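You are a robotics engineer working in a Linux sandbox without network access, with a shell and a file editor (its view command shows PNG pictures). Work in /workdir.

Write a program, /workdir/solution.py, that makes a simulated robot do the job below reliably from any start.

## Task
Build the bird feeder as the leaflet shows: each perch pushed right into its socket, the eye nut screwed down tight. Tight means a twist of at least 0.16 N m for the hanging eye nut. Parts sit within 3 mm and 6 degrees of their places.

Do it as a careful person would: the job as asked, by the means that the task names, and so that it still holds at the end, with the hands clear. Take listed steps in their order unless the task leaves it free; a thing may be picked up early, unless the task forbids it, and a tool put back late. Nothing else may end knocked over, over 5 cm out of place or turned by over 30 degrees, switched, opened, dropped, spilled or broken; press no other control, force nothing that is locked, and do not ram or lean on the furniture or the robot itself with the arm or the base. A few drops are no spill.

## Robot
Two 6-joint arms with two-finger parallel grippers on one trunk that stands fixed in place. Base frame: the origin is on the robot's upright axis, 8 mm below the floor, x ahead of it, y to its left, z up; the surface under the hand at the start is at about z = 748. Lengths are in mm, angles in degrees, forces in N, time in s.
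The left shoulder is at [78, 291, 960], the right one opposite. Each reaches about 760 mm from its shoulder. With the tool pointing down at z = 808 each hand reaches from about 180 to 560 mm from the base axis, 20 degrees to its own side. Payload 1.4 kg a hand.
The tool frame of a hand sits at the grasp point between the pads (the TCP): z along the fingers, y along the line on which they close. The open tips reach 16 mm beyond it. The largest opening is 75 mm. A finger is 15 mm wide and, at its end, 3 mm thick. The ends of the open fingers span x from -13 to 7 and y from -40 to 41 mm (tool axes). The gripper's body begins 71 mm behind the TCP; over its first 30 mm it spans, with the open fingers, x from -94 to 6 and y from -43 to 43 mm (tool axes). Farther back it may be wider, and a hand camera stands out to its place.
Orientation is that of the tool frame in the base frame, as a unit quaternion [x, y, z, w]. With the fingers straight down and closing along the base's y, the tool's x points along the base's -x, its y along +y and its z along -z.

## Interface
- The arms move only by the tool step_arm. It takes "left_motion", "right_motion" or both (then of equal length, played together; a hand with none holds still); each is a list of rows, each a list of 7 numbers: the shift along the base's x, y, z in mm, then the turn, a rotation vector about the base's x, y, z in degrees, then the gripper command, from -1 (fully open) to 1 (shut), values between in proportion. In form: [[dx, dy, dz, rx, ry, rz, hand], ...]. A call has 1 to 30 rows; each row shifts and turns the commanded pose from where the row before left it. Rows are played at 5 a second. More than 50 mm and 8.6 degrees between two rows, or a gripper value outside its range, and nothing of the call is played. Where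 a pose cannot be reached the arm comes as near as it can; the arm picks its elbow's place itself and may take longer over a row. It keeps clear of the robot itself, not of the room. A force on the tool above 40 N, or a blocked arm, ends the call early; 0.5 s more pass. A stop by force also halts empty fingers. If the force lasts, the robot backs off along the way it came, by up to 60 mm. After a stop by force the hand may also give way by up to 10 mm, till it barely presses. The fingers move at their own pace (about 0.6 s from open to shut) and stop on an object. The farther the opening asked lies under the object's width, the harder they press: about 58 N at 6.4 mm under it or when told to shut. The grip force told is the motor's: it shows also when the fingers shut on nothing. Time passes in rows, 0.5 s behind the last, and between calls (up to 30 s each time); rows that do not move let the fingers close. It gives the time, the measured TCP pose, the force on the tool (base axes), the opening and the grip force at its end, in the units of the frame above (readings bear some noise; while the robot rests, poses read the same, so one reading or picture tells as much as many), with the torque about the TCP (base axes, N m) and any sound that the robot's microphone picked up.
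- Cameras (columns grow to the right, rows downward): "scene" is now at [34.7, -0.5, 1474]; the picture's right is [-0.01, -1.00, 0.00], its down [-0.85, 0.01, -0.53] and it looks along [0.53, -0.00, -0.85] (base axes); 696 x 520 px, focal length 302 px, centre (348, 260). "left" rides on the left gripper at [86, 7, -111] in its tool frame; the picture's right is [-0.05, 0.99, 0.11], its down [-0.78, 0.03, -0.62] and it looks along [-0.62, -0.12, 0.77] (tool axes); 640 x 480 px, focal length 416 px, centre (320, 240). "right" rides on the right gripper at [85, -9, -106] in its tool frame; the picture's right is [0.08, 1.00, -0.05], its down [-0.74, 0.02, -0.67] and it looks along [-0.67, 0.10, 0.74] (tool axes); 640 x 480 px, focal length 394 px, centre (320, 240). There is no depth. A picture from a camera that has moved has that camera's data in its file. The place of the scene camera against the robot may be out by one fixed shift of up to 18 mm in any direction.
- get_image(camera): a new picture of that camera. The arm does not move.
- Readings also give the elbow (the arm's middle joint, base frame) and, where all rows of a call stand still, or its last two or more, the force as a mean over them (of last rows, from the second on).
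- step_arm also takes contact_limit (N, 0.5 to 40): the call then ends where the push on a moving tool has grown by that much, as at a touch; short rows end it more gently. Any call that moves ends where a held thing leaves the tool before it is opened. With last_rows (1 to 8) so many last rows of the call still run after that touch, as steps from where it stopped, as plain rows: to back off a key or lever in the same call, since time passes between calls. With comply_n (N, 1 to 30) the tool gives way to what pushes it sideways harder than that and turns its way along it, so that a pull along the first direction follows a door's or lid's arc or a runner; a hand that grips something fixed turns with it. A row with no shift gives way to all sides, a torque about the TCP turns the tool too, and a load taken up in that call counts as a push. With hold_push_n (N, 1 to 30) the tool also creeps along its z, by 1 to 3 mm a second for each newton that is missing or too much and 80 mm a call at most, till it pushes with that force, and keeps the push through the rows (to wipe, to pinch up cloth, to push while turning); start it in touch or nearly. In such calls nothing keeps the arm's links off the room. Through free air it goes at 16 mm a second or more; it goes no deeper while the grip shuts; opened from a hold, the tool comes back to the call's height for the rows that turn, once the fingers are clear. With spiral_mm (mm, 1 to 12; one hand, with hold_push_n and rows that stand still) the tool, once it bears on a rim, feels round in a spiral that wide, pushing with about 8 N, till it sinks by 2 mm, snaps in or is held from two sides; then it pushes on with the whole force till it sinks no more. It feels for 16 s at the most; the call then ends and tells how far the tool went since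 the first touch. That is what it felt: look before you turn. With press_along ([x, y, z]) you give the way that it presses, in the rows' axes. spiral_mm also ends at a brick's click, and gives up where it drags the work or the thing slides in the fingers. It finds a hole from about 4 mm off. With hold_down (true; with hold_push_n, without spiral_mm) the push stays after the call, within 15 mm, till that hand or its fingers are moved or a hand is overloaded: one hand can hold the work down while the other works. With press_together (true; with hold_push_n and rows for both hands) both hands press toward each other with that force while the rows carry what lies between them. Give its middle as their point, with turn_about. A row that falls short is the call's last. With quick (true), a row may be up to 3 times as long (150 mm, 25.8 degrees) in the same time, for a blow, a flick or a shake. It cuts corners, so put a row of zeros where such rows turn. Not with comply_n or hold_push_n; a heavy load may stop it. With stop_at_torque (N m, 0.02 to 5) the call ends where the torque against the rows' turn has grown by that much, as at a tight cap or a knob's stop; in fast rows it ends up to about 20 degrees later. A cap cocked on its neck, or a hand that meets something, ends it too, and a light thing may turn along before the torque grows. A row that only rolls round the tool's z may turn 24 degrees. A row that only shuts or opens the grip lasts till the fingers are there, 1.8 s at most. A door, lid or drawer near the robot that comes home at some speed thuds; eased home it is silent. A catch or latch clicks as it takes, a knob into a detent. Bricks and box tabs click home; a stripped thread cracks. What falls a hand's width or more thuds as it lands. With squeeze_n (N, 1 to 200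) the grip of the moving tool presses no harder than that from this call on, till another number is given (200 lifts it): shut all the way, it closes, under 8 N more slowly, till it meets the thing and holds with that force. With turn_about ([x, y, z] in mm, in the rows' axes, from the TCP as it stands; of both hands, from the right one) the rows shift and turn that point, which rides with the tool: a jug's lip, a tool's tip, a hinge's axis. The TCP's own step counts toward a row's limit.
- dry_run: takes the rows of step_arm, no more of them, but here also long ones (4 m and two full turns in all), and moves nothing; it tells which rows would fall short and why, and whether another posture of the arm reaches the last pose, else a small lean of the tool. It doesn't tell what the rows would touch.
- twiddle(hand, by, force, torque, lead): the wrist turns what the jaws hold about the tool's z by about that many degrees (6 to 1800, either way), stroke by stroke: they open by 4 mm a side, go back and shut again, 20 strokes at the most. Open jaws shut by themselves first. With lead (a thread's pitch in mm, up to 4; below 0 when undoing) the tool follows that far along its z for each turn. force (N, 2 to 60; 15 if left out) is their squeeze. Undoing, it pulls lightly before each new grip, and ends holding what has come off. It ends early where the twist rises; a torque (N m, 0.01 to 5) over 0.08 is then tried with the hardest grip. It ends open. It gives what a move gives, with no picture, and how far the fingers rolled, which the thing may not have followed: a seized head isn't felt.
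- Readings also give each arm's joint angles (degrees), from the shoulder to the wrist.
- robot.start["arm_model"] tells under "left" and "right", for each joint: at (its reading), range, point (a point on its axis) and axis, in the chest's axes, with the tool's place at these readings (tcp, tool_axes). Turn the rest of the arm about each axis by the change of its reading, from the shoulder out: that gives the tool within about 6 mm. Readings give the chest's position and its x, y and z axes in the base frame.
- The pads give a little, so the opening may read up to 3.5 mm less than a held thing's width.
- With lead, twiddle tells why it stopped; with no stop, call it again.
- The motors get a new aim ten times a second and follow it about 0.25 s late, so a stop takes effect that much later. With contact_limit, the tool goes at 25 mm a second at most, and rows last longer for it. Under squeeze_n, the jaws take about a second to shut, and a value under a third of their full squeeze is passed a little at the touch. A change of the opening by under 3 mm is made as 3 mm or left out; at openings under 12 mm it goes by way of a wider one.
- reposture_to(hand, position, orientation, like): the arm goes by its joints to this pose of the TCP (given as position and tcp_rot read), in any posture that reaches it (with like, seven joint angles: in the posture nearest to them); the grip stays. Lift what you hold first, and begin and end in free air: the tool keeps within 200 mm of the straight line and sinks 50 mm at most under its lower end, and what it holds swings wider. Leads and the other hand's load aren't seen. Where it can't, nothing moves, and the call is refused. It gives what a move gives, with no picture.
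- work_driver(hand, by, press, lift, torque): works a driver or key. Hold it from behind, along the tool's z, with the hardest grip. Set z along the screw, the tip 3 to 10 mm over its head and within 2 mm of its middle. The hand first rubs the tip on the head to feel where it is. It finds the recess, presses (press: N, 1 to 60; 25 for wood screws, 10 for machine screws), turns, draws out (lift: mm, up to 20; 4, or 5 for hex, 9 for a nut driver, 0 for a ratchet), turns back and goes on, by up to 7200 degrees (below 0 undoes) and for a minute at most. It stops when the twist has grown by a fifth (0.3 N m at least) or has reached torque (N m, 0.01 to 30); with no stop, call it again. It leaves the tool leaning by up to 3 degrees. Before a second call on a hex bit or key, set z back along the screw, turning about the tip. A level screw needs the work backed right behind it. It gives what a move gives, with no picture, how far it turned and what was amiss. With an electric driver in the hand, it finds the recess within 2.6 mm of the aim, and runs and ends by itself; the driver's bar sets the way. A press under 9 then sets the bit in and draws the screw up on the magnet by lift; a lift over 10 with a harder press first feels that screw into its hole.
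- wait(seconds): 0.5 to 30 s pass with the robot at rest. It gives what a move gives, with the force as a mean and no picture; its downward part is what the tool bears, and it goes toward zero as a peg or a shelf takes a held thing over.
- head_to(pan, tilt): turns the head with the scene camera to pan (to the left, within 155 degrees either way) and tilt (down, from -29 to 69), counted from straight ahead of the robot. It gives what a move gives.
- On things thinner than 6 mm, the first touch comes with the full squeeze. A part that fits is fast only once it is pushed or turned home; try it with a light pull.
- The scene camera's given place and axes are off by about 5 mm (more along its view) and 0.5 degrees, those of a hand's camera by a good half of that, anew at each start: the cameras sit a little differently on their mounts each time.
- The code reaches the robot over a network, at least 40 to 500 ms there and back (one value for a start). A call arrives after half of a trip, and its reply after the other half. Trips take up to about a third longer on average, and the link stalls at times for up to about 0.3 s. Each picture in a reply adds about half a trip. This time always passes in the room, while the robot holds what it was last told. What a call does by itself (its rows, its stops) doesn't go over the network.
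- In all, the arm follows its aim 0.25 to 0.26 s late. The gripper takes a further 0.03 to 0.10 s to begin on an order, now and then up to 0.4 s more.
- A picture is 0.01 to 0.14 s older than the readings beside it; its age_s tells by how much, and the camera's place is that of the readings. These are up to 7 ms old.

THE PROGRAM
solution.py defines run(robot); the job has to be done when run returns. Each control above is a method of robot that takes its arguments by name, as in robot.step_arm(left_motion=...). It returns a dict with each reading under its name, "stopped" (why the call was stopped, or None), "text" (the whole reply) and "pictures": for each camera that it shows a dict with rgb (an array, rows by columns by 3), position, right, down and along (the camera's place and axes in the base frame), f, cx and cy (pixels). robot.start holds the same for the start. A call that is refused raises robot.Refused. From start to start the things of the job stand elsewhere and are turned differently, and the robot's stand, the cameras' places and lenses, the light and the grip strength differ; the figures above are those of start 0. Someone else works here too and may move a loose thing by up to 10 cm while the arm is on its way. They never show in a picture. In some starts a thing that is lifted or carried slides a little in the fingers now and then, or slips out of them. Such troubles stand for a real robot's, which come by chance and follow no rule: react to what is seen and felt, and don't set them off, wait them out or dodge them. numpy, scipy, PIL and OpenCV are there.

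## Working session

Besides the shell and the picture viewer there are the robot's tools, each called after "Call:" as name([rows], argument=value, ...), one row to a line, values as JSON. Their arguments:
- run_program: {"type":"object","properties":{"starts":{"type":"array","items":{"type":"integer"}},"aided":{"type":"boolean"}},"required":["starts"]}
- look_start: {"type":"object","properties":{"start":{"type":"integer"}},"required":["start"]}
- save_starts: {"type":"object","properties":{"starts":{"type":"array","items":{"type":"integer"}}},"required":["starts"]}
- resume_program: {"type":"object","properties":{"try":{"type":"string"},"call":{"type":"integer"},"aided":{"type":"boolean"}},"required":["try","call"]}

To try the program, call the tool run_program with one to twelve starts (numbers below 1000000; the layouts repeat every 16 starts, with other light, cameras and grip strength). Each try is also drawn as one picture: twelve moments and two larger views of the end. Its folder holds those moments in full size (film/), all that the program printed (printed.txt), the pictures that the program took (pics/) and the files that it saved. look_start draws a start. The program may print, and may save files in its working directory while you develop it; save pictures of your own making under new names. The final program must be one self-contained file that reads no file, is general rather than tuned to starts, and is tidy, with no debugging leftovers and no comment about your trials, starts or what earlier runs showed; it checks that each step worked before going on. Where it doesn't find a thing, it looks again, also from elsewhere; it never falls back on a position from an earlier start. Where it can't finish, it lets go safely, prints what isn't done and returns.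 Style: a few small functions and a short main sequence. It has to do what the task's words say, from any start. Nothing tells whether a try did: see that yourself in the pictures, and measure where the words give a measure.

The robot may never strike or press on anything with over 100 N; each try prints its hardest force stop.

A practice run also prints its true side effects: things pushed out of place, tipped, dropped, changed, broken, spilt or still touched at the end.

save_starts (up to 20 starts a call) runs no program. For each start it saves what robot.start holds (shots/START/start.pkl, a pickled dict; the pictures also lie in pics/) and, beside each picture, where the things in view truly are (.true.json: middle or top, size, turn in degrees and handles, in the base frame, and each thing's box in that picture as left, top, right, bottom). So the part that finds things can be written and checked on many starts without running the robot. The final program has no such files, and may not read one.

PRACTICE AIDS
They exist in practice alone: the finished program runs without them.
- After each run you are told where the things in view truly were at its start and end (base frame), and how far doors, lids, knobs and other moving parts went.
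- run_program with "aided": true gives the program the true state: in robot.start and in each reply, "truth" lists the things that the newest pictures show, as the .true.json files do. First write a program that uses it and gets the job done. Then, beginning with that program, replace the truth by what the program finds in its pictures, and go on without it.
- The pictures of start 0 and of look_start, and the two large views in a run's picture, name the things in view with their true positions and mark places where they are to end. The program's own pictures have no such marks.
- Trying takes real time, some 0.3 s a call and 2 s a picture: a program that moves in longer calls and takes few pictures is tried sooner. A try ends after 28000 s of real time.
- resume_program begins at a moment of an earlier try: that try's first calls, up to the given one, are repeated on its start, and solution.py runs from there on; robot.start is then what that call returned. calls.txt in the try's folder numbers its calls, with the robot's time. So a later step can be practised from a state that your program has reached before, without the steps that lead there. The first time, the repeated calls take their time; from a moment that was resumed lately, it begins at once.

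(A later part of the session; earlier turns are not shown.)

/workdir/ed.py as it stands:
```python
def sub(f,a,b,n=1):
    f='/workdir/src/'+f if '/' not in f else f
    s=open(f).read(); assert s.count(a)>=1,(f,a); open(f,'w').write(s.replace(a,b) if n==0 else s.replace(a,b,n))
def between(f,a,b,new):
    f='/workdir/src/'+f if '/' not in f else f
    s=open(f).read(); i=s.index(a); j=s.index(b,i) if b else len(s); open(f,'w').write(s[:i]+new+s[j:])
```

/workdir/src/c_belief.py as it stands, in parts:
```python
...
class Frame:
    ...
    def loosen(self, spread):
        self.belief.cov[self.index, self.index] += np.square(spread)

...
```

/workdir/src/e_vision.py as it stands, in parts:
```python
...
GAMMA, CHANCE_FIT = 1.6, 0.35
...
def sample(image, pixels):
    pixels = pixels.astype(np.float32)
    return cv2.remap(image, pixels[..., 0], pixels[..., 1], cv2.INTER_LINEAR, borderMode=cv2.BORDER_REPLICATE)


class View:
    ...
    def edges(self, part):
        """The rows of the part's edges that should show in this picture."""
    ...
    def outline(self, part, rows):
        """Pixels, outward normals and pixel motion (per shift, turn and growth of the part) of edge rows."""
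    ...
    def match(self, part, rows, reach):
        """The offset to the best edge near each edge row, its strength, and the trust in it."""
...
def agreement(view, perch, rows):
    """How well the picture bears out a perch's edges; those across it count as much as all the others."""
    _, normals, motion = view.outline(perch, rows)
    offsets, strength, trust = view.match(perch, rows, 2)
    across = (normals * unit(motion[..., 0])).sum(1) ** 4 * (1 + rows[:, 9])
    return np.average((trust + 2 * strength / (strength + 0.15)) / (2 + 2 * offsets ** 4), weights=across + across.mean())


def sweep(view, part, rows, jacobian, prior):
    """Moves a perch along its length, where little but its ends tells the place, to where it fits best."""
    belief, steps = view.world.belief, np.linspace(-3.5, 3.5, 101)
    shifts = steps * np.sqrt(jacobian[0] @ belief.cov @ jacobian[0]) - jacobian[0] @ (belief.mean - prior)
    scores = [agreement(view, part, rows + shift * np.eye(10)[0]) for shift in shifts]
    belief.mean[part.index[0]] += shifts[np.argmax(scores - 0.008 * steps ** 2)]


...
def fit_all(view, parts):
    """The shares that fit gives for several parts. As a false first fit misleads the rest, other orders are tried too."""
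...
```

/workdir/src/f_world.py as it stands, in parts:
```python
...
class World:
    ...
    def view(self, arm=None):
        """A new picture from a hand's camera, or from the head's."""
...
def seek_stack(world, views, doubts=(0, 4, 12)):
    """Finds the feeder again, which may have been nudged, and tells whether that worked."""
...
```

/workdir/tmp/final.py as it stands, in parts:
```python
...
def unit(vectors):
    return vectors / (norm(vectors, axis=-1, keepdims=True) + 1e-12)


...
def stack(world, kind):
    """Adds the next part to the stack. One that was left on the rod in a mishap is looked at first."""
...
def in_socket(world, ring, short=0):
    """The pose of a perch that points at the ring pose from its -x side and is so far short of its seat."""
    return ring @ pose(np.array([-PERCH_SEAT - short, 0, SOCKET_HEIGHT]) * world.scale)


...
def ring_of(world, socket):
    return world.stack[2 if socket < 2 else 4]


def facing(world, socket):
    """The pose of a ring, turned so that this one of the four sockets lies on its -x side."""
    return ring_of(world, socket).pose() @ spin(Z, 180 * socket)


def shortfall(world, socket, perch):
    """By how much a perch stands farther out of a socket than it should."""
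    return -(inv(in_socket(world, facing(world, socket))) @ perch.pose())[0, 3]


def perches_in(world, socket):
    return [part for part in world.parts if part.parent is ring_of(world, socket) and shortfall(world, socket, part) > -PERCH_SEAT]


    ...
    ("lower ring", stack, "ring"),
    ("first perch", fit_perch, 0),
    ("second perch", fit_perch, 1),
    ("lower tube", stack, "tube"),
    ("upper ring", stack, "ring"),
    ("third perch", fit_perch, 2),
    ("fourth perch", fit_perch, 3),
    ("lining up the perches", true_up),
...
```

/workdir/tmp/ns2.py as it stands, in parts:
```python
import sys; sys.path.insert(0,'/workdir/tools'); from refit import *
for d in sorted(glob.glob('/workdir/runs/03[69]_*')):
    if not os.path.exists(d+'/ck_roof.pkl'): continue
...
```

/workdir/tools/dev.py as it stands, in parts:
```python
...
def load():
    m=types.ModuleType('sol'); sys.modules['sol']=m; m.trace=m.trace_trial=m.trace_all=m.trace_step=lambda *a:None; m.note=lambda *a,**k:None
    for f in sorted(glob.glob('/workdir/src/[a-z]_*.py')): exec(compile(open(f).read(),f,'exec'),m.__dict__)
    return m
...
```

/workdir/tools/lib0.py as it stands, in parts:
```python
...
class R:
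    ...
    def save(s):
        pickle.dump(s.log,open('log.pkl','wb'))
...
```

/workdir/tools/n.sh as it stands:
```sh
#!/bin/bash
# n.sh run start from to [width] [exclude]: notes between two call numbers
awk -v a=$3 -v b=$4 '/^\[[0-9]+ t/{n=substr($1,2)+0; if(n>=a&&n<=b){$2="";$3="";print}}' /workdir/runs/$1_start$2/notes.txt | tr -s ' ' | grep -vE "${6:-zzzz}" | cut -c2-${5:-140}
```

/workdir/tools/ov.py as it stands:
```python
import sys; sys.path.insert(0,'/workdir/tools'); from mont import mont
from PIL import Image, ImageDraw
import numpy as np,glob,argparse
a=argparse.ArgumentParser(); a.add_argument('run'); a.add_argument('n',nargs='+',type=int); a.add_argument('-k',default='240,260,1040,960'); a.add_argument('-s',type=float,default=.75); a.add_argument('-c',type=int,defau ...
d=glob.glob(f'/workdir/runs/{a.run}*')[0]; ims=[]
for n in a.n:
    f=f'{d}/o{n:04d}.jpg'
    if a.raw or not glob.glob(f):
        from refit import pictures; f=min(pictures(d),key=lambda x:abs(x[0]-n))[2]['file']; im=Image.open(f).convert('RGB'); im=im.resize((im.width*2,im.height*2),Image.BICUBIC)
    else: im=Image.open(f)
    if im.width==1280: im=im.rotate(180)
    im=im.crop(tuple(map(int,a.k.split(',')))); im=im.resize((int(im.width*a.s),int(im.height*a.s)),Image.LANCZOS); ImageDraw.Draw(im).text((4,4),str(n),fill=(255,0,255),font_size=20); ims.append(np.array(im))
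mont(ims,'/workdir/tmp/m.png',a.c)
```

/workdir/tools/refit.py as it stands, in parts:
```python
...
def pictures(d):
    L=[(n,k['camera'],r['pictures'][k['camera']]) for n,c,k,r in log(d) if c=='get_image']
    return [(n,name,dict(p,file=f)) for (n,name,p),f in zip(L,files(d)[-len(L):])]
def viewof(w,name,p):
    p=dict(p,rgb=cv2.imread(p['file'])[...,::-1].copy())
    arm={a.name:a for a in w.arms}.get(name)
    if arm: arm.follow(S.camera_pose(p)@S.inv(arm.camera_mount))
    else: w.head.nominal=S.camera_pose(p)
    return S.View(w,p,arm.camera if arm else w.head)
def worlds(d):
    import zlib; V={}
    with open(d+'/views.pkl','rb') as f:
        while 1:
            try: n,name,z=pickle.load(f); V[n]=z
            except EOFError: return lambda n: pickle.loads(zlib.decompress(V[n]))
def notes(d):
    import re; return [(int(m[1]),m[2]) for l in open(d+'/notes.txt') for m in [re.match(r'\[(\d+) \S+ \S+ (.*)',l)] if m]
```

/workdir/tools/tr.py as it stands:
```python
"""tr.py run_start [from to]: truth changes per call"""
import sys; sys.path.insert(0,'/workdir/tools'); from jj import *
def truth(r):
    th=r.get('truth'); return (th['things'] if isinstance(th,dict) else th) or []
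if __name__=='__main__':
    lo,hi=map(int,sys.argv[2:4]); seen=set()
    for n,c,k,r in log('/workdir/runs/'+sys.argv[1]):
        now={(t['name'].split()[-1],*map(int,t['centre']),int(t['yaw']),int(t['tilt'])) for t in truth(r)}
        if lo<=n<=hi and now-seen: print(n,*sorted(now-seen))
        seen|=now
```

```bash
cd /workdir; export OMP_NUM_THREADS=1 PYTHONPATH=$PYTHONPATH:/workdir; echo 60; grep -E "PERCH|STEP check|TROUBLE|RELAY|LINE|relaxed" runs/039_start60/notes.txt | cut -c1-130; echo 52; tools/n.sh 039 52 345 400 130 "look|seek|watch|settle"; echo 55; tools/n.sh 039 55 186 230 130 "seek|watch|settle"
```

```text
60
[30 t69 w107] LINE 60 [0 1 0 0 0 2 2 2 0 0 1 0 0 0 0 0 1 0]
[178 t356 w413] PERCH 0 2.12 right
[219 t449 w551] relaxed [ 2.48 -0.13 -0.2 ]
[227 t462 w566] PERCHED -0.31 60.95 0.85
[227 t462 w566] PERCH 1 4.39 left
[227 t462 w568] RELAY perch 8.22 right [490.   130.   746.62] 40.0 23
[293 t620 w781] relaxed [ 2.71 -0.77  2.02]
[301 t631 w799] PERCHED 0.22 60.7 0.82
[371 t777 w971] PERCH 2 12.8 right
[412 t876 w1143] relaxed [-1.39  3.   -0.41]
[415 t882 w1167] relaxed [-1.29  3.26 -0.82]
[418 t889 w1190] relaxed [-0.15  4.18  0.17]
[426 t901 w1219] PERCHED -0.31 59.59 0.37
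[428 t908 w1224] PERCHED 0.44 59.39 0.95
[428 t908 w1224] PERCH 3 12.46 left
[428 t908 w1227] RELAY perch 11.73 right [540.    80.   745.41] 14.28 20
[493 t1064 w1456] relaxed [ 2.96 -1.5   1.15]
[501 t1077 w1484] PERCHED -0.56 59.32 0.96
[850 t1846 w2834] STEP checking perch 1
[852 t1850 w2840] PERCHED -0.0 62.35 0
[854 t1856 w2844] PERCHED 11.21 61.78 0.82
[854 t1856 w2844] TROUBLE there is no room to push a perch in
[868 t1891 w2874] PERCHED -1.37 54.7 0.59
[868 t1891 w2874] STEP checking perch 2
[870 t1898 w2880] PERCHED 0.44 52.93 0.75
[870 t1898 w2880] STEP checking perch 3
[872 t1902 w2885] PERCHED 0.51 61.21 0.94
[872 t1902 w2885] STEP checking perch 4
[874 t1906 w2889] PERCHED 0.26 53.27 1.02
52
346 line up [-3.76 3.81 0.18]
347 thrust -0.19
348 pressed 4.91
348 pressed 4.91
349 entered 4.87 [-3.44 3.45 0.87]
354 slid [ 1.75 -0.16 0.9 ]
356 pushed [5.04 0.73 1.3 ] 12.0
357 relaxed [3.01 0.11 1.22]
363 stand by 70.0 190 5 0.88
365 PERCHED 7.14 -42.04 0.83
365 TROUBLE a perch is not home
377 PERCH 3 12.37 right
384 grip perch 6.3 [-0.25 -0.7 -0.39 0.01 0.11 0.28]
390 grip ring 54.8 [ 0.84 -0.41 0.37 -0.03 0.04 0.12]
395 slid [-6.7 -0.74 0.29]
397 pushed [-2.97 0.44 0.24] 12.0
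398 relaxed [-5.44 -0.01 -0.46]
400 pushed [-3.6 0.45 -0.03] 12.0
55
186 relaxed [ 3.28 -0.31 0.5 ]
192 stand by -30.0 300 20 0.67
194 look194 left base:.86/1 ring:.78/1
194 look194 left perch:.65/0
194 PERCHED -0.41 69.32 0.56
194 stand by 30.0 390 35 0.25
196 look196 right base:.90/1 ring:.77/1
196 look196 right perch:.81/7
196 PERCHED -15.5 69.89 0.56
196 TROUBLE a perch cannot be made out and has to be felt for
201 look201 scene base:.72/1 ring:.55/0 base:.72/0 ring:.63/0 base:.73/0 ring:.66/0
203 look201 scene base:.72/0 roof:.91/0 ring:.57/1 ring:.89/0 lid:.82/0 tube:.87/0 perch:.72/2 perch:.88/0 perch:.94/0 nut:.87/0 
203 look203 scene base:.76/0 ring:.56/0 base:.77/0 ring:.60/1 base:.76/0 ring:.60/1
205 look203 scene base:.76/0 roof:.92/0 ring:.55/0 ring:.86/0 lid:.92/0 tube:.91/0 perch:.74/1 perch:.89/1 perch:.94/1 nut:.90/0 
205 look205 scene base:.76/0 ring:.58/0 base:.75/0 ring:.63/1 base:.75/0 ring:.67/1
207 look205 scene base:.76/0 roof:.91/0 ring:.58/0 ring:.89/1 lid:.91/0 tube:.88/0 perch:.81/1 perch:.86/1 perch:.96/0 nut:.70/0 
207 PERCH 1 5.07 left
210 look209 left base:.80/2 roof:.84/1 ring:.80/4 lid:.84/0 tube:.83/13 perch:.71/18 perch:.71/15 tube:.75/3
212 look211 left perch:.66/7
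214 grip perch 6.7 [ 0.14 -0.42 0.23 -0.15 -0.16 -0.23]
217 look216 right base:.80/1 roof:.93/1 ring:.85/2 tube:.70/3 tube:.74/0 perch:.91/3
219 look218 right ring:.87/11
220 grip ring 54.8 [-0.46 -0.56 0.55 0.11 0.14 -0.04]
222 look221 left base:.85/2 ring:.79/3
222 look222 right base:.70/10 ring:.86/2
222 look222 right
222 look221 left perch:.77/8
225 slid [ 3.67 -0.58 1.97]
227 pushed [ 8.15 -1.81 2.23] 12.0
228 relaxed [ 5.01 -1.92 1.07]
```

```bash
cd /workdir; cat tools/fin.py; cat tools/creep.py; python - <<'E'
import sys; sys.path.insert(0,'tools'); from jj import *
L=log('/workdir/runs/039_start48')
r=L[-1][3]; th=r['truth']; print(th if not isinstance(th,dict) else {k:v for k,v in th.items() if k!='things'}); 
for t in (th['things'] if isinstance(th,dict) else th): print(t)
E
```

```text
"""fin.py run: final true state of each try (aided runs)"""
import sys,glob; sys.path.insert(0,'/workdir/tools'); from tr import *
for d in sorted(glob.glob(f'/workdir/runs/{sys.argv[1]}*')):
    L=log(d); T=[truth(r) for n,c,k,r in L if len(truth(r))>8]
    if not T: continue
    th=T[-1]; b=[t for t in th if t['name']=='feeder base']
    if not b: continue
    b=b[0]; s=b['size'][2]/247; z0=b['foot_top_z'][0]; out=[]
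    for t in sorted(th,key=lambda t:t['centre'][2]):
        if t['name']=='wooden perch':
            v=np.subtract(t['centre'],b['centre'])[:2]; r=np.hypot(*v)
            if r<90: out.append('short %.1f z %.1f dz %.0f yaw %.0f'%(r-63.2*s,(t['centre'][2]-z0)/s,np.diff(t['foot_top_z'])[0],t['yaw']))
    print(d[-12:],'s %.3f'%s,' | '.join(out))
"""creep.py run start..: half distance between opposite perches minus 63.2 s, at the end of each step"""
import sys; sys.path.insert(0,'/workdir/tools'); from refit import *
from tr import truth
for st in sys.argv[2:]:
    d=f'/workdir/runs/{sys.argv[1]}_start{st}'; ck={n:t.split()[1] for n,t in notes(d) if t.startswith('CHECKPOINT')}; acc={0:[],1:[]}; out=[]
    for n,c,k,r in log(d):
        th=truth(r); b=[t for t in th if t['name']=='feeder base']
        if b:
            b=b[0]; s=b['size'][2]/247
            for lv in (0,1):
                p=[t['centre'] for t in th if t['name']=='wooden perch' and np.hypot(*np.subtract(t['centre'],b['centre'])[:2])<72*s and abs((t['centre'][2]-b['foot_top_z'][0])/s-(20,114)[lv])<4]
                if len(p)==2: acc[lv].append(S.norm(np.subtract(*p))/2-63.2*s)
        if n in ck and acc[0]: out.append(ck[n][:9]+' '+'/'.join('%.1f'%a[-1] for a in acc.values() if a))
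    print(st,', '.join(out),'END',['%.1f'%a[-1] for a in acc.values() if a])
[{'name': 'feeder base', 'centre': [491.0, 37.0, 872.0], 'size': [140.0, 140.0, 247.0], 'yaw': -98.0, 'tilt': 0, 'foot_top_z': [748.0, 995.0]}, {'name': 'port ring', 'centre': [491.0, 36.0, 782.0], 'size': [96.0, 57.0, 58.0], 'yaw': 77.0, 'tilt': 0, 'foot_top_z': [753.0, 811.0]}, {'name': 'wooden perch', 'centre': [506.0, 98.0, 768.0], 'size': [70.0, 8.0, 8.0], 'yaw': 77.0, 'tilt': 3, 'foot_top_z': [762.0, 774.0]}, {'name': 'wooden perch', 'centre': [477.0, -27.0, 768.0], 'size': [70.0, 8.0, 8.0], 'yaw': 77.0, 'tilt': 3, 'foot_top_z': [762.0, 774.0]}, {'name': 'seed tube', 'centre': [491.0, 36.0, 829.0], 'size': [57.0, 57.0, 50.0], 'yaw': -148.0, 'tilt': 0, 'foot_top_z': [804.0, 854.0]}, {'name': 'port ring', 'centre': [490.0, 37.0, 876.0], 'size': [96.0, 57.0, 58.0], 'yaw': 76.0, 'tilt': 0, 'foot_top_z': [847.0, 905.0]}, {'name': 'wooden perch', 'centre': [475.0, -25.0, 862.0], 'size': [70.0, 8.0, 8.0], 'yaw': 76.0, 'tilt': 67, 'foot_top_z': [854.0, 869.0]}, {'name': 'wooden perch', 'centre': [506.0, 99.0, 862.0], 'size': [70.0, 8.0, 8.0], 'yaw': -104.0, 'tilt': 23, 'foot_top_z': [855.0, 869.0]}, {'name': 'rain roof', 'centre': [491.0, 37.0, 965.0], 'size': [118.0, 118.0, 36.0], 'yaw': -108.0, 'tilt': 0, 'foot_top_z': [947.0, 983.0]}, {'name': 'hanging eye nut', 'centre': [492.0, 37.0, 1005.0], 'size': [34.0, 20.0, 44.0], 'yaw': 26.0, 'tilt': 0, 'foot_top_z': [983.0, 1027.0]}]
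{'name': 'feeder base', 'centre': [491.0, 37.0, 872.0], 'size': [140.0, 140.0, 247.0], 'yaw': -98.0, 'tilt': 0, 'foot_top_z': [748.0, 995.0]}
{'name': 'port ring', 'centre': [491.0, 36.0, 782.0], 'size': [96.0, 57.0, 58.0], 'yaw': 77.0, 'tilt': 0, 'foot_top_z': [753.0, 811.0]}
{'name': 'wooden perch', 'centre': [506.0, 98.0, 768.0], 'size': [70.0, 8.0, 8.0], 'yaw': 77.0, 'tilt': 3, 'foot_top_z': [762.0, 774.0]}
{'name': 'wooden perch', 'centre': [477.0, -27.0, 768.0], 'size': [70.0, 8.0, 8.0], 'yaw': 77.0, 'tilt': 3, 'foot_top_z': [762.0, 774.0]}
{'name': 'seed tube', 'centre': [491.0, 36.0, 829.0], 'size': [57.0, 57.0, 50.0], 'yaw': -148.0, 'tilt': 0, 'foot_top_z': [804.0, 854.0]}
{'name': 'port ring', 'centre': [490.0, 37.0, 876.0], 'size': [96.0, 57.0, 58.0], 'yaw': 76.0, 'tilt': 0, 'foot_top_z': [847.0, 905.0]}
{'name': 'wooden perch', 'centre': [475.0, -25.0, 862.0], 'size': [70.0, 8.0, 8.0], 'yaw': 76.0, 'tilt': 67, 'foot_top_z': [854.0, 869.0]}
{'name': 'wooden perch', 'centre': [506.0, 99.0, 862.0], 'size': [70.0, 8.0, 8.0], 'yaw': -104.0, 'tilt': 23, 'foot_top_z': [855.0, 869.0]}
{'name': 'rain roof', 'centre': [491.0, 37.0, 965.0], 'size': [118.0, 118.0, 36.0], 'yaw': -108.0, 'tilt': 0, 'foot_top_z': [947.0, 983.0]}
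{'name': 'hanging eye nut', 'centre': [492.0, 37.0, 1005.0], 'size': [34.0, 20.0, 44.0], 'yaw': 26.0, 'tilt': 0, 'foot_top_z': [983.0, 1027.0]}
```

```bash
cd /workdir; export OMP_NUM_THREADS=1 PYTHONPATH=$PYTHONPATH:/workdir; python tools/tr.py 039_start52 352 420 | cut -c1-200 | head -24; tools/n.sh 039 52 400 420 130 "look|seek|watch|settle"; python tools/ov.py 039_start52 365 -k 0,0,1280,960 -s 0.6 -c 1; cp tmp/m.png tmp/m1.png; python tools/ov.py 039_start55 194 196 -k 0,0,1280,960 -s 0.6 -c 2; cp tmp/m.png tmp/m2.png;  python tools/ov.py 039_start60 854 -k 0,0,1280,960 -s 0.6 -c 1; python - <<'E'
from PIL import Image
a,b,c=(Image.open(f'/workdir/tmp/{f}.png') for f in ('m1','m2','m'))
im=Image.new('RGB',(1536,1152)); im.paste(a,(0,0)); im.paste(c,(768,0)); im.paste(b,(0,576)); im.save('/workdir/tmp/m.png')
E
```

```text
353 ('perch', 418, 61, 852, -41, 15)
354 ('perch', 410, 67, 852, -41, 15)
356 ('perch', 410, 67, 852, -42, 15)
359 ('perch', 411, 68, 851, -41, 6)
384 ('perch', 319, 149, 851, 138, 68) ('perch', 411, 68, 851, -41, 5)
385 ('perch', 410, 68, 851, -41, 5)
387 ('ring', 364, 108, 865, -42, 0)
390 ('perch', 318, 148, 851, 139, 67)
394 ('perch', 317, 148, 851, 139, 67) ('tube', 364, 108, 820, -71, 0)
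395 ('perch', 409, 67, 852, -45, 6) ('ring', 364, 109, 865, -42, 0)
397 ('perch', 319, 150, 851, 137, 68) ('perch', 408, 66, 852, -45, 4) ('perch', 413, 70, 760, 141, 23) ('ring', 364, 109, 865, -43, 0)
398 ('perch', 319, 151, 851, 137, 68) ('perch', 408, 67, 851, -45, 4) ('tube', 365, 108, 819, -73, 0)
400 ('perch', 320, 151, 851, 137, 68) ('perch', 408, 66, 851, -44, 4) ('tube', 365, 108, 820, -73, 0)
401 ('ring', 365, 109, 865, -44, 0)
403 ('perch', 409, 67, 851, -44, 4)
404 ('tube', 365, 109, 820, -73, 0)
405 ('tube', 365, 109, 819, -73, 0)
408 ('perch', 409, 67, 851, -44, 3)
419 ('ring', 364, 109, 865, -44, 0) ('tube', 365, 109, 820, -72, 0)
420 ('perch', 317, 147, 851, 142, 68) ('perch', 412, 71, 851, -39, 3) ('ring', 365, 109, 865, -39, 0) ('tube', 365, 109, 819, -72, 0)
400 pushed [-3.6 0.45 -0.03] 12.0
401 relaxed [-5.62 -0.43 -0.41]
403 pushed [-3.9 -0.46 -0.09] 12.0
404 relaxed [-5.81 -1.11 -0.4 ]
410 stand by 70.0 190 5 0.88
412 PERCHED -0.5 -43.69 0.76
412 CHECKPOINT fourth_perch call 412
412 STEP lining up the perches
412 TRUE UP 5.12
419 grip ring 55.1 [ 0.22 0.23 -0.15 0.02 -0.1 -0.01]
```

View /workdir/tmp/m.png

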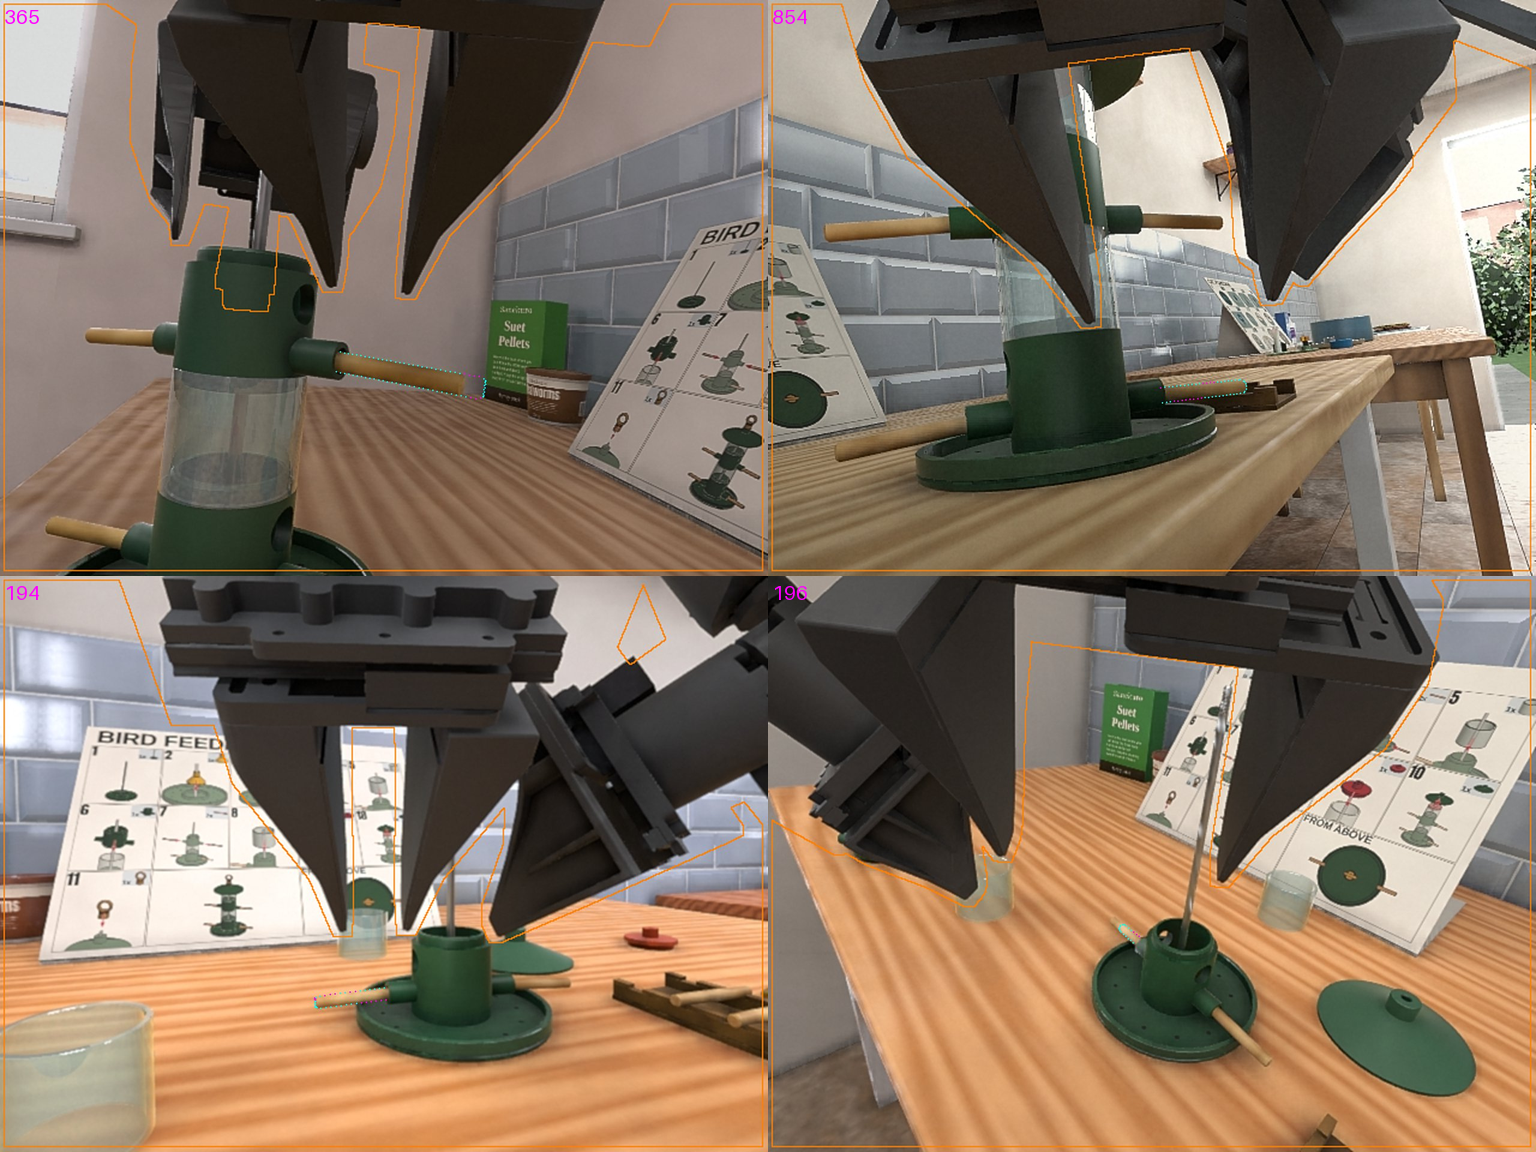

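```bash
cd /workdir; cat tools/pp.py; ls runs | grep -E "03[2-9]" | tr '\n' ' '; ls runs/039_start52; du -sh runs; df -h . | tail -1; sed -n 1,200p tools/dev.py | grep -n "^def \|^class "
```

```text
"""pp.py run start..: believed/true shortfall of each perch through its insertion"""
import sys; sys.path.insert(0,'/workdir/tools'); from refit import *
from tr import truth
for st in sys.argv[2:]:
    d=f'/workdir/runs/{sys.argv[1]}_start{st}'; N={}
    for n,t in notes(d): N.setdefault(n,[]).append(t)
    arm=None; s=1; ring=None; P=None; side=None
    for n,c,k,r in log(d):
        th=truth(r)
        for t in th:
            if t['name']=='feeder base': s=t['size'][2]/247; b=np.array(t['centre'])
        for t in N.get(n,[]):
            a=t.replace('[',' ').split()
            if a[0]=='PERCH': arm=a[3]; print(f'\n{st} {n} {arm[0]}',end=' '); P=None
            if a[0] in('slid','pushed','relaxed','PERCHED') and arm:
                if P is None: P=np.array(r[arm+'_position'])
                near=lambda name,p:min([np.array(x['centre']) for x in th if x['name']==name] or [p+999],key=lambda c:S.norm(c-p))
                p=near('wooden perch',P); g=near('port ring',np.r_[b[:2],p[2]+14])
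                ok=S.norm(p-P)<30
                if ok: P=p
                tr=S.norm((p-g)[:2])-63.7*s
                print(f"{a[0][0]}{float(a[1])*(1 if a[0]=='PERCHED' else -1):.1f}/"+(f'{tr:.1f}' if ok and abs(tr)<30 else '?'),end=' ')
032_start0 032_start15 032_start3 032_start9 033_start100 033_start101 033_start102 033_start103 033_start104 033_start105 033_start106 033_start107 033_start96 033_start97 033_start98 033_start99 034_start16 034_start17 034_start18 034_start19 034_start25 034_start31 035_start25 036_start20 036_start21 036_start22 036_start23 036_start24 036_start26 036_start27 036_start28 036_start29 036_start30 036_start34 036_start41 037_start22 038_start23 039_start48 039_start49 039_start50 039_start51 039_start52 039_start53 039_start55 039_start56 039_start59 039_start60 039_start62 039_start63 calls.txt
ck_checking_perch_1.pkl
ck_checking_perch_2.pkl
ck_checking_perch_3.pkl
ck_checking_perch_4.pkl
ck_cone.pkl
ck_eye_nut.pkl
ck_finding_the_parts.pkl
ck_first_perch.pkl
ck_fourth_perch.pkl
ck_lid.pkl
ck_lining_up_the_perches.pkl
ck_lower_ring.pkl
ck_lower_tube.pkl
ck_making_room_round_the_base.pkl
ck_mapping_the_table.pkl
ck_roof.pkl
ck_second_perch.pkl
ck_third_perch.pkl
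ck_tightening_the_nut.pkl
ck_upper_ring.pkl
ck_upper_tube.pkl
film
film.png
log.pkl
notes.txt
o0006.jpg
o0008.jpg
o0010.jpg
o0012.jpg
o0014.jpg
o0016.jpg
o0018.jpg
o0021.jpg
o0023.jpg
o0025.jpg
o0027.jpg
o0033.jpg
o0036.jpg
o0044.jpg
o0045.jpg
o0049.jpg
o0050.jpg
o0054.jpg
o0055.jpg
o0060.jpg
o0061.jpg
o0068.jpg
o0069.jpg
o0071.jpg
o0074.jpg
o0084.jpg
o0085.jpg
o0088.jpg
o0089.jpg
o0091.jpg
o0092.jpg
o0098.jpg
o0099.jpg
o0105.jpg
o0106.jpg
o0110.jpg
o0112.jpg
o0119.jpg
o0120.jpg
o0122.jpg
o0123.jpg
o0125.jpg
o0127.jpg
o0130.jpg
o0131.jpg
o0133.jpg
o0134.jpg
o0136.jpg
o0137.jpg
o0141.jpg
o0142.jpg
o0156.jpg
o0158.jpg
o0160.jpg
o0166.jpg
o0167.jpg
o0169.jpg
o0170.jpg
o0172.jpg
o0174.jpg
o0177.jpg
o0178.jpg
o0181.jpg
o0182.jpg
o0185.jpg
o0186.jpg
o0191.jpg
o0192.jpg
o0206.jpg
o0208.jpg
o0210.jpg
o0218.jpg
o0219.jpg
o0222.jpg
o0223.jpg
o0225.jpg
o0226.jpg
o0231.jpg
o0232.jpg
o0238.jpg
o0239.jpg
o0241.jpg
o0243.jpg
o0249.jpg
o0250.jpg
o0253.jpg
o0254.jpg
o0257.jpg
o0258.jpg
o0262.jpg
o0263.jpg
o0269.jpg
o0270.jpg
o0274.jpg
o0276.jpg
o0282.jpg
o0283.jpg
o0285.jpg
o0286.jpg
o0288.jpg
o0290.jpg
o0293.jpg
o0294.jpg
o0296.jpg
o0297.jpg
o0301.jpg
o0302.jpg
o0316.jpg
o0318.jpg
o0320.jpg
o0327.jpg
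o0328.jpg
o0330.jpg
o0331.jpg
o0333.jpg
o0335.jpg
o0338.jpg
o0339.jpg
o0341.jpg
o0342.jpg
o0345.jpg
o0346.jpg
o0350.jpg
o0351.jpg
o0365.jpg
o0371.jpg
o0373.jpg
o0375.jpg
o0380.jpg
o0382.jpg
o0386.jpg
o0388.jpg
o0391.jpg
o0392.jpg
o0412.jpg
o0415.jpg
o0417.jpg
o0424.jpg
o0426.jpg
o0428.jpg
o0436.jpg
o0437.jpg
o0440.jpg
o0441.jpg
o0444.jpg
o0445.jpg
o0450.jpg
o0451.jpg
o0457.jpg
o0458.jpg
o0460.jpg
o0462.jpg
o0469.jpg
o0470.jpg
o0472.jpg
o0473.jpg
o0476.jpg
o0477.jpg
o0481.jpg
o0482.jpg
o0489.jpg
o0490.jpg
o0492.jpg
o0496.jpg
o0503.jpg
o0504.jpg
o0507.jpg
o0508.jpg
o0512.jpg
o0513.jpg
o0520.jpg
o0521.jpg
o0524.jpg
o0527.jpg
o0534.jpg
o0539.jpg
o0541.jpg
o0543.jpg
o0549.jpg
o0550.jpg
o0552.jpg
o0553.jpg
o0558.jpg
o0559.jpg
o0563.jpg
o0564.jpg
o0568.jpg
o0569.jpg
o0577.jpg
o0578.jpg
o0585.jpg
o0586.jpg
o0593.jpg
o0594.jpg
o0601.jpg
o0602.jpg
o0610.jpg
o0611.jpg
o0619.jpg
o0620.jpg
o0627.jpg
o0628.jpg
o0635.jpg
o0636.jpg
o0644.jpg
o0645.jpg
o0652.jpg
o0653.jpg
o0661.jpg
o0662.jpg
o0669.jpg
o0670.jpg
o0677.jpg
o0678.jpg
o0687.jpg
o0688.jpg
o0698.jpg
o0699.jpg
o0717.jpg
o0718.jpg
o0721.jpg
o0723.jpg
o0725.jpg
o0727.jpg
o0729.jpg
o0731.jpg
o0733.jpg
pics
printed.txt
solution.py
views.pkl
6.4G	runs
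/dev/vda        252G  8.1G   74G  10% /
3:def source(upto='z'):
5:def load():
11:def things(start):
16:def seed(S,w,th,noise=0,sig=3):
28:def overlay(S,view,part,rows,im=None,k=2):
37:def dots(view,px,ok,im=None,k=2):
42:class Spy:
55:def rig(S,robot,draw=True):
93:def checkpoint(w,name,**extra):
97:def restore(spy,path):
102:def topdown(S,w,ghost=(),k=.45):
```

```bash
cd /workdir; export OMP_NUM_THREADS=1 PYTHONPATH=$PYTHONPATH:/workdir; cat > tools/mp.py <<'E'
"""mp.py: replay of measure_perch; 'prep' caches the views after the stack fit"""
import sys; sys.path.insert(0,'/workdir/tools'); from refit import *
import zlib
names={'first perch':0,'second perch':1,'third perch':2,'fourth perch':3,**{f'checking perch {i+1}':i for i in range(4)}}
if sys.argv[1]=='prep':
    out=[]
    for d in sorted(glob.glob(f'/workdir/runs/{sys.argv[2]}_*')):
        W=worlds(d); P={n:(name,p) for n,name,p in pictures(d)}; so=None
        for n,t in notes(d):
            if t.startswith('STEP'): so=names.get(t[5:].strip())
            if t.startswith('PERCHED') and so is not None and n in P:
                w=W(n); 
                if not S.perches_in(w,so): continue
                if len(w.stack)>8: w.stack[0].loosen((0,0,0,0,0,5))
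                v=viewof(w,*P[n]); S.seek_stack(w,[v]); out.append((d[-11:],n,so,P[n],zlib.compress(pickle.dumps(w)),t))
    pickle.dump(out,open(f'/workdir/tmp/mp{sys.argv[2]}.pkl','wb'))
else:
    R=[]
    for run in sys.argv[2:]:
      for d,n,so,p,z,t in pickle.load(open(f'/workdir/tmp/mp{run}.pkl','rb')):
        w=pickle.loads(zlib.decompress(z)); v=viewof(w,*p); perch=S.perches_in(w,so)[0]
        perch.put(S.ring_of(w,so), S.in_socket(w, S.facing(w, so)) @ S.DROOP, S.IN_SOCKET)
        share=S.fit_all(v,[perch])[perch] or 0; ag=share and S.agreement(v,perch,v.edges(perch)); sh=S.shortfall(w,so,perch)
        R.append((share,ag,sh))
        if abs(sh)>1.5 or ag<.62 or share<.7: print(d,n,so,'share %.2f ag %.2f short %.1f |'%(share,ag,sh),t)
    R=np.array(R); print(len(R),np.median(R,0))
E
(python tools/mp.py prep 036 & python tools/mp.py prep 039; wait); python tools/mp.py go 036 039
```

```text
036_start20 200 1 share 0.58 ag 0.70 short -7.0 | PERCHED -3.82 -40.8
036_start21 395 3 share 0.89 ag 1.02 short 1.9 | PERCHED 2.09 155.15
036_start21 438 3 share 0.87 ag 0.92 short 5.1 | PERCHED 0.8 154.37
036_start26 212 0 share 0.98 ag 0.89 short 4.0 | PERCHED 4.06 170.93
036_start26 257 0 share 0.98 ag 0.90 short 3.9 | PERCHED 4.13 172.56
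036_start26 308 0 share 0.92 ag 0.84 short 4.2 | PERCHED 4.53 175.06
036_start26 357 0 share 0.92 ag 0.82 short 4.1 | PERCHED 4.48 176.74
036_start26 407 0 share 0.95 ag 0.80 short 4.4 | PERCHED 4.62 176.95
036_start26 454 0 share 0.96 ag 0.84 short 4.5 | PERCHED 4.84 177.91
036_start27 158 0 share 0.65 ag 0.49 short -0.1 | PERCHED -0.05 110.38
036_start28 210 1 share 0.90 ag 0.83 short 15.2 | PERCHED -0.46 -101.77
036_start30 208 1 share 0.78 ag 0.62 short -2.4 | PERCHED -1.69 92.67
036_start30 490 2 share 0.61 ag 0.57 short -5.5 | PERCHED -4.46 91.26
039_start48 739 0 share 0.87 ag 0.60 short 1.1 | PERCHED 0.99 77.1 0.59
039_start52 365 3 share 0.94 ag 0.83 short 7.1 | PERCHED 7.14 -42.04 0.83
039_start52 721 0 share 0.60 ag 0.56 short -19.4 | PERCHED -17.5 -37.52 0.64
039_start52 723 0 share 0.00 ag 0.00 short -0.0 | PERCHED 0.0 -37.8 0
039_start52 725 1 share 0.59 ag 0.43 short -21.2 | PERCHED -19.55 -39.56 0.38
039_start52 727 1 share 0.00 ag 0.00 short -0.0 | PERCHED 0.0 -39.65 0
039_start52 729 2 share 0.70 ag 0.29 short 5.7 | PERCHED 4.66 -40.24 0.36
039_start52 731 2 share 0.53 ag 0.23 short -4.3 | PERCHED -3.3 -40.21 0.24
039_start55 194 1 share 0.65 ag 0.56 short -0.4 | PERCHED -0.41 69.32 0.56
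039_start55 196 1 share 0.81 ag 0.56 short -15.5 | PERCHED -15.5 69.89 0.56
039_start59 570 3 share 0.65 ag 0.49 short -0.7 | PERCHED -0.69 110.95 0.49
039_start59 572 3 share 0.67 ag 0.70 short -25.1 | PERCHED -25.06 110.95 0.7
039_start60 426 2 share 0.63 ag 0.37 short -0.3 | PERCHED -0.31 59.59 0.37
039_start60 868 0 share 0.85 ag 0.57 short -0.6 | PERCHED -1.37 54.7 0.59
039_start63 270 1 share 0.85 ag 0.61 short 0.1 | PERCHED 0.09 88.01 0.61
039_start63 735 0 share 0.55 ag 0.47 short -14.6 | PERCHED -14.82 84.95 0.38
039_start63 737 0 share 0.59 ag 0.61 short 20.0 | PERCHED 23.94 84.77 0.45
039_start63 741 2 share 0.70 ag 0.63 short -0.4 | PERCHED -0.26 -90.2 0.64
039_start63 743 2 share 0.57 ag 0.67 short -4.1 | PERCHED -5.75 -90.28 0.67
039_start63 745 3 share 1.00 ag 0.92 short -4.8 | PERCHED -5.07 -91.31 0.85
039_start63 747 3 share 0.67 ag 0.31 short 16.8 | PERCHED -1.41 -91.28 0.22
117 [ 0.93  0.81 -0.06]
```

```bash
cd /workdir; export OMP_NUM_THREADS=1 PYTHONPATH=$PYTHONPATH:/workdir; python - <<'E'
from ed import *
between('e_vision.py','def agreement(','def sweep(','''def agreement(view, perch, rows):
    """How well the picture bears out a perch's edges, with one hue inside them. Those across it count as much as all others."""
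    pixels, normals, motion = view.outline(perch, rows)
    offsets, strength, trust = view.match(perch, rows, 2)
    hues = np.diff(np.log(sample(view.light, (pixels - 2.5 * normals)[None])[0] + 100)) / GAMMA
    misfits = offsets ** 4 + (norm(hues - np.median(hues, 0), axis=1) / HUE) ** 4
    across = (normals * unit(motion[..., 0])).sum(1) ** 4 * (1 + rows[:, 9])
    return np.average((trust + 2 * strength / (strength + 0.15)) / (2 + 2 * misfits), weights=across + across.mean())


HUE = float(__import__("os").environ.get("HUE", 0.2))
''')
E
(HUE=0.2 python tools/mp.py go 036 039 > tmp/a.txt & HUE=0.3 python tools/mp.py go 036 039 > tmp/b.txt; wait); grep -vE "start(52|63) 7" tmp/a.txt | cut -d'|' -f1; grep -vE "start(52|63) 7" tmp/b.txt | cut -d'|' -f1
```

```text
036_start20 200 1 share 0.58 ag 0.58 short -7.0 
036_start26 212 0 share 0.98 ag 0.87 short 4.0 
036_start26 257 0 share 0.98 ag 0.87 short 3.8 
036_start26 308 0 share 0.92 ag 0.81 short 4.2 
036_start26 357 0 share 0.92 ag 0.79 short 4.1 
036_start26 407 0 share 0.95 ag 0.76 short 4.4 
036_start26 454 0 share 0.96 ag 0.80 short 4.5 
036_start27 158 0 share 0.65 ag 0.49 short -0.1 
036_start27 219 1 share 0.85 ag 0.61 short -0.9 
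036_start28 210 1 share 0.90 ag 0.82 short 15.2 
036_start30 160 0 share 0.88 ag 0.59 short -0.8 
036_start30 208 1 share 0.78 ag 0.60 short -2.4 
036_start30 490 2 share 0.61 ag 0.56 short -5.5 
039_start48 739 0 share 0.87 ag 0.59 short 1.1 
039_start51 723 1 share 0.91 ag 0.61 short 0.2 
039_start52 316 2 share 0.96 ag 0.51 short -0.5 
039_start55 194 1 share 0.65 ag 0.50 short -0.4 
039_start55 196 1 share 0.81 ag 0.56 short -15.5 
039_start55 236 1 share 0.89 ag 0.59 short -0.1 
039_start56 195 1 share 0.85 ag 0.51 short -0.9 
039_start59 270 1 share 0.89 ag 0.61 short -0.2 
039_start59 570 3 share 0.65 ag 0.49 short -0.7 
039_start59 572 3 share 0.67 ag 0.66 short -25.1 
039_start60 426 2 share 0.63 ag 0.37 short -0.3 
039_start60 852 0 share 0.86 ag 0.59 short -0.5 
039_start60 868 0 share 0.85 ag 0.56 short -0.6 
039_start63 270 1 share 0.85 ag 0.59 short 0.1 
117 [ 0.93  0.76 -0.06]
036_start20 200 1 share 0.58 ag 0.64 short -7.0 
036_start26 212 0 share 0.98 ag 0.89 short 4.0 
036_start26 257 0 share 0.98 ag 0.90 short 3.8 
036_start26 308 0 share 0.92 ag 0.83 short 4.2 
036_start26 357 0 share 0.92 ag 0.81 short 4.1 
036_start26 407 0 share 0.95 ag 0.79 short 4.4 
036_start26 454 0 share 0.96 ag 0.83 short 4.5 
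036_start27 158 0 share 0.65 ag 0.49 short -0.1 
036_start28 210 1 share 0.90 ag 0.83 short 15.2 
036_start30 160 0 share 0.88 ag 0.61 short -0.8 
036_start30 208 1 share 0.78 ag 0.62 short -2.4 
036_start30 490 2 share 0.61 ag 0.57 short -5.5 
039_start48 739 0 share 0.87 ag 0.60 short 1.1 
039_start52 316 2 share 0.96 ag 0.55 short -0.5 
039_start55 194 1 share 0.65 ag 0.54 short -0.4 
039_start55 196 1 share 0.81 ag 0.56 short -15.5 
039_start56 195 1 share 0.85 ag 0.61 short -0.9 
039_start59 570 3 share 0.65 ag 0.49 short -0.7 
039_start59 572 3 share 0.67 ag 0.69 short -25.1 
039_start60 426 2 share 0.63 ag 0.37 short -0.3 
039_start60 868 0 share 0.85 ag 0.57 short -0.6 
039_start63 270 1 share 0.85 ag 0.60 short 0.1 
117 [ 0.93  0.79 -0.06]
```

```bash
cd /workdir; export OMP_NUM_THREADS=1 PYTHONPATH=$PYTHONPATH:/workdir; python - <<'E'
from ed import *
sub('e_vision.py','''HUE = float(__import__("os").environ.get("HUE", 0.2))
''','')
sub('e_vision.py','/ HUE','/ 0.3')
import sys,re,glob; sys.path.insert(0,'tools'); from refit import *
D={}
for d in sorted(glob.glob('/workdir/runs/03[69]_*')):
    N=notes(d); st=0
    for n,t in N:
        if t.startswith(('FETCH','RELAY')): kind=t.split()[1]; st=1
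        elif st and t.startswith('look'):
            if st==2:
                m=re.findall(r':([01]?\.\d+)/(\d+)(!?)',t); D.setdefault(kind,[]).append((max([float(a)*(not c) for a,b,c in m],default=-1),d[-2:]+':'+str(n))); st=0
            else: st=2
        elif t.startswith('TROUBLE'): st=0
for k,v in D.items(): print(k,len(v),sorted(v)[:9])
E
grep -n -B2 -A2 "^def sweep" src/e_vision.py | head
```

```text
167-
168-
169:def sweep(view, part, rows, jacobian, prior):
170-    """Moves a perch along its length, where little but its ends tells the place, to where it fits best."""
171-    belief, steps = view.world.belief, np.linspace(-3.5, 3.5, 101)
```

```bash
cd /workdir; export OMP_NUM_THREADS=1 PYTHONPATH=$PYTHONPATH:/workdir; grep -n "0.3) \*\* 4" src/e_vision.py; python - <<'E'
import sys,re,glob; sys.path.insert(0,'/workdir/tools'); from refit import *
D={}
for d in sorted(glob.glob('/workdir/runs/03[69]_*')):
    N=notes(d); st=0
    for n,t in N:
        t=t.strip()
        if t.startswith(('FETCH','RELAY')): kind=t.split()[1]; st=1
        elif st and t.startswith('look'):
            m=re.findall(kind+r':([01]?\.\d+)/(\d+)(!?)',t)
            if st==2:
                D.setdefault(kind,[]).append((max([float(a)*(not c) for a,b,c in m],default=-1),d[-2:]+':'+str(n))); st=0
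            else: st=2
        elif t.startswith('TROUBLE'): st=0
for k,v in D.items(): print(k,len(v),' '.join('%.2f@%s'%x for x in sorted(v)[:10]))
E
```

```text
164:    misfits = offsets ** 4 + (norm(hues - np.median(hues, 0), axis=1) / 0.3) ** 4
cone 24 0.72@21:38 0.77@55:35 0.85@24:36 0.86@29:36 0.86@53:35 0.87@20:48 0.88@26:48 0.89@27:46 0.90@62:36 0.91@63:63
ring 48 0.85@48:244 0.86@24:70 0.86@29:269 0.86@34:301 0.87@26:125 0.87@49:231 0.87@56:68 0.87@59:121 0.87@60:143 0.88@27:77
perch 88 0.00@53:357 0.00@55:357 0.00@56:153 0.66@30:428 0.77@34:334 0.78@34:497 0.78@34:599 0.79@28:115 0.80@34:578 0.81@28:167
tube 40 0.63@27:262 0.66@48:211 0.70@29:239 0.71@27:373 0.71@30:565 0.74@27:299 0.74@27:567 0.75@27:336 0.76@52:211 0.77@21:222
lid 16 0.79@48:442 0.81@60:553 0.82@51:424 0.83@29:440 0.84@41:626 0.86@27:606 0.87@49:409 0.88@22:408 0.88@30:598 0.89@52:463
roof 16 0.90@63:537 0.91@60:592 0.92@27:656 0.94@48:481 0.94@53:493 0.96@22:438 0.96@29:475 0.96@30:629 0.96@41:660 0.96@49:448
nut 25 0.63@51:490 0.71@27:686 0.71@48:515 0.72@55:586 0.72@60:622 0.73@30:665 0.73@48:531 0.73@51:510 0.74@21:579 0.74@53:549
```

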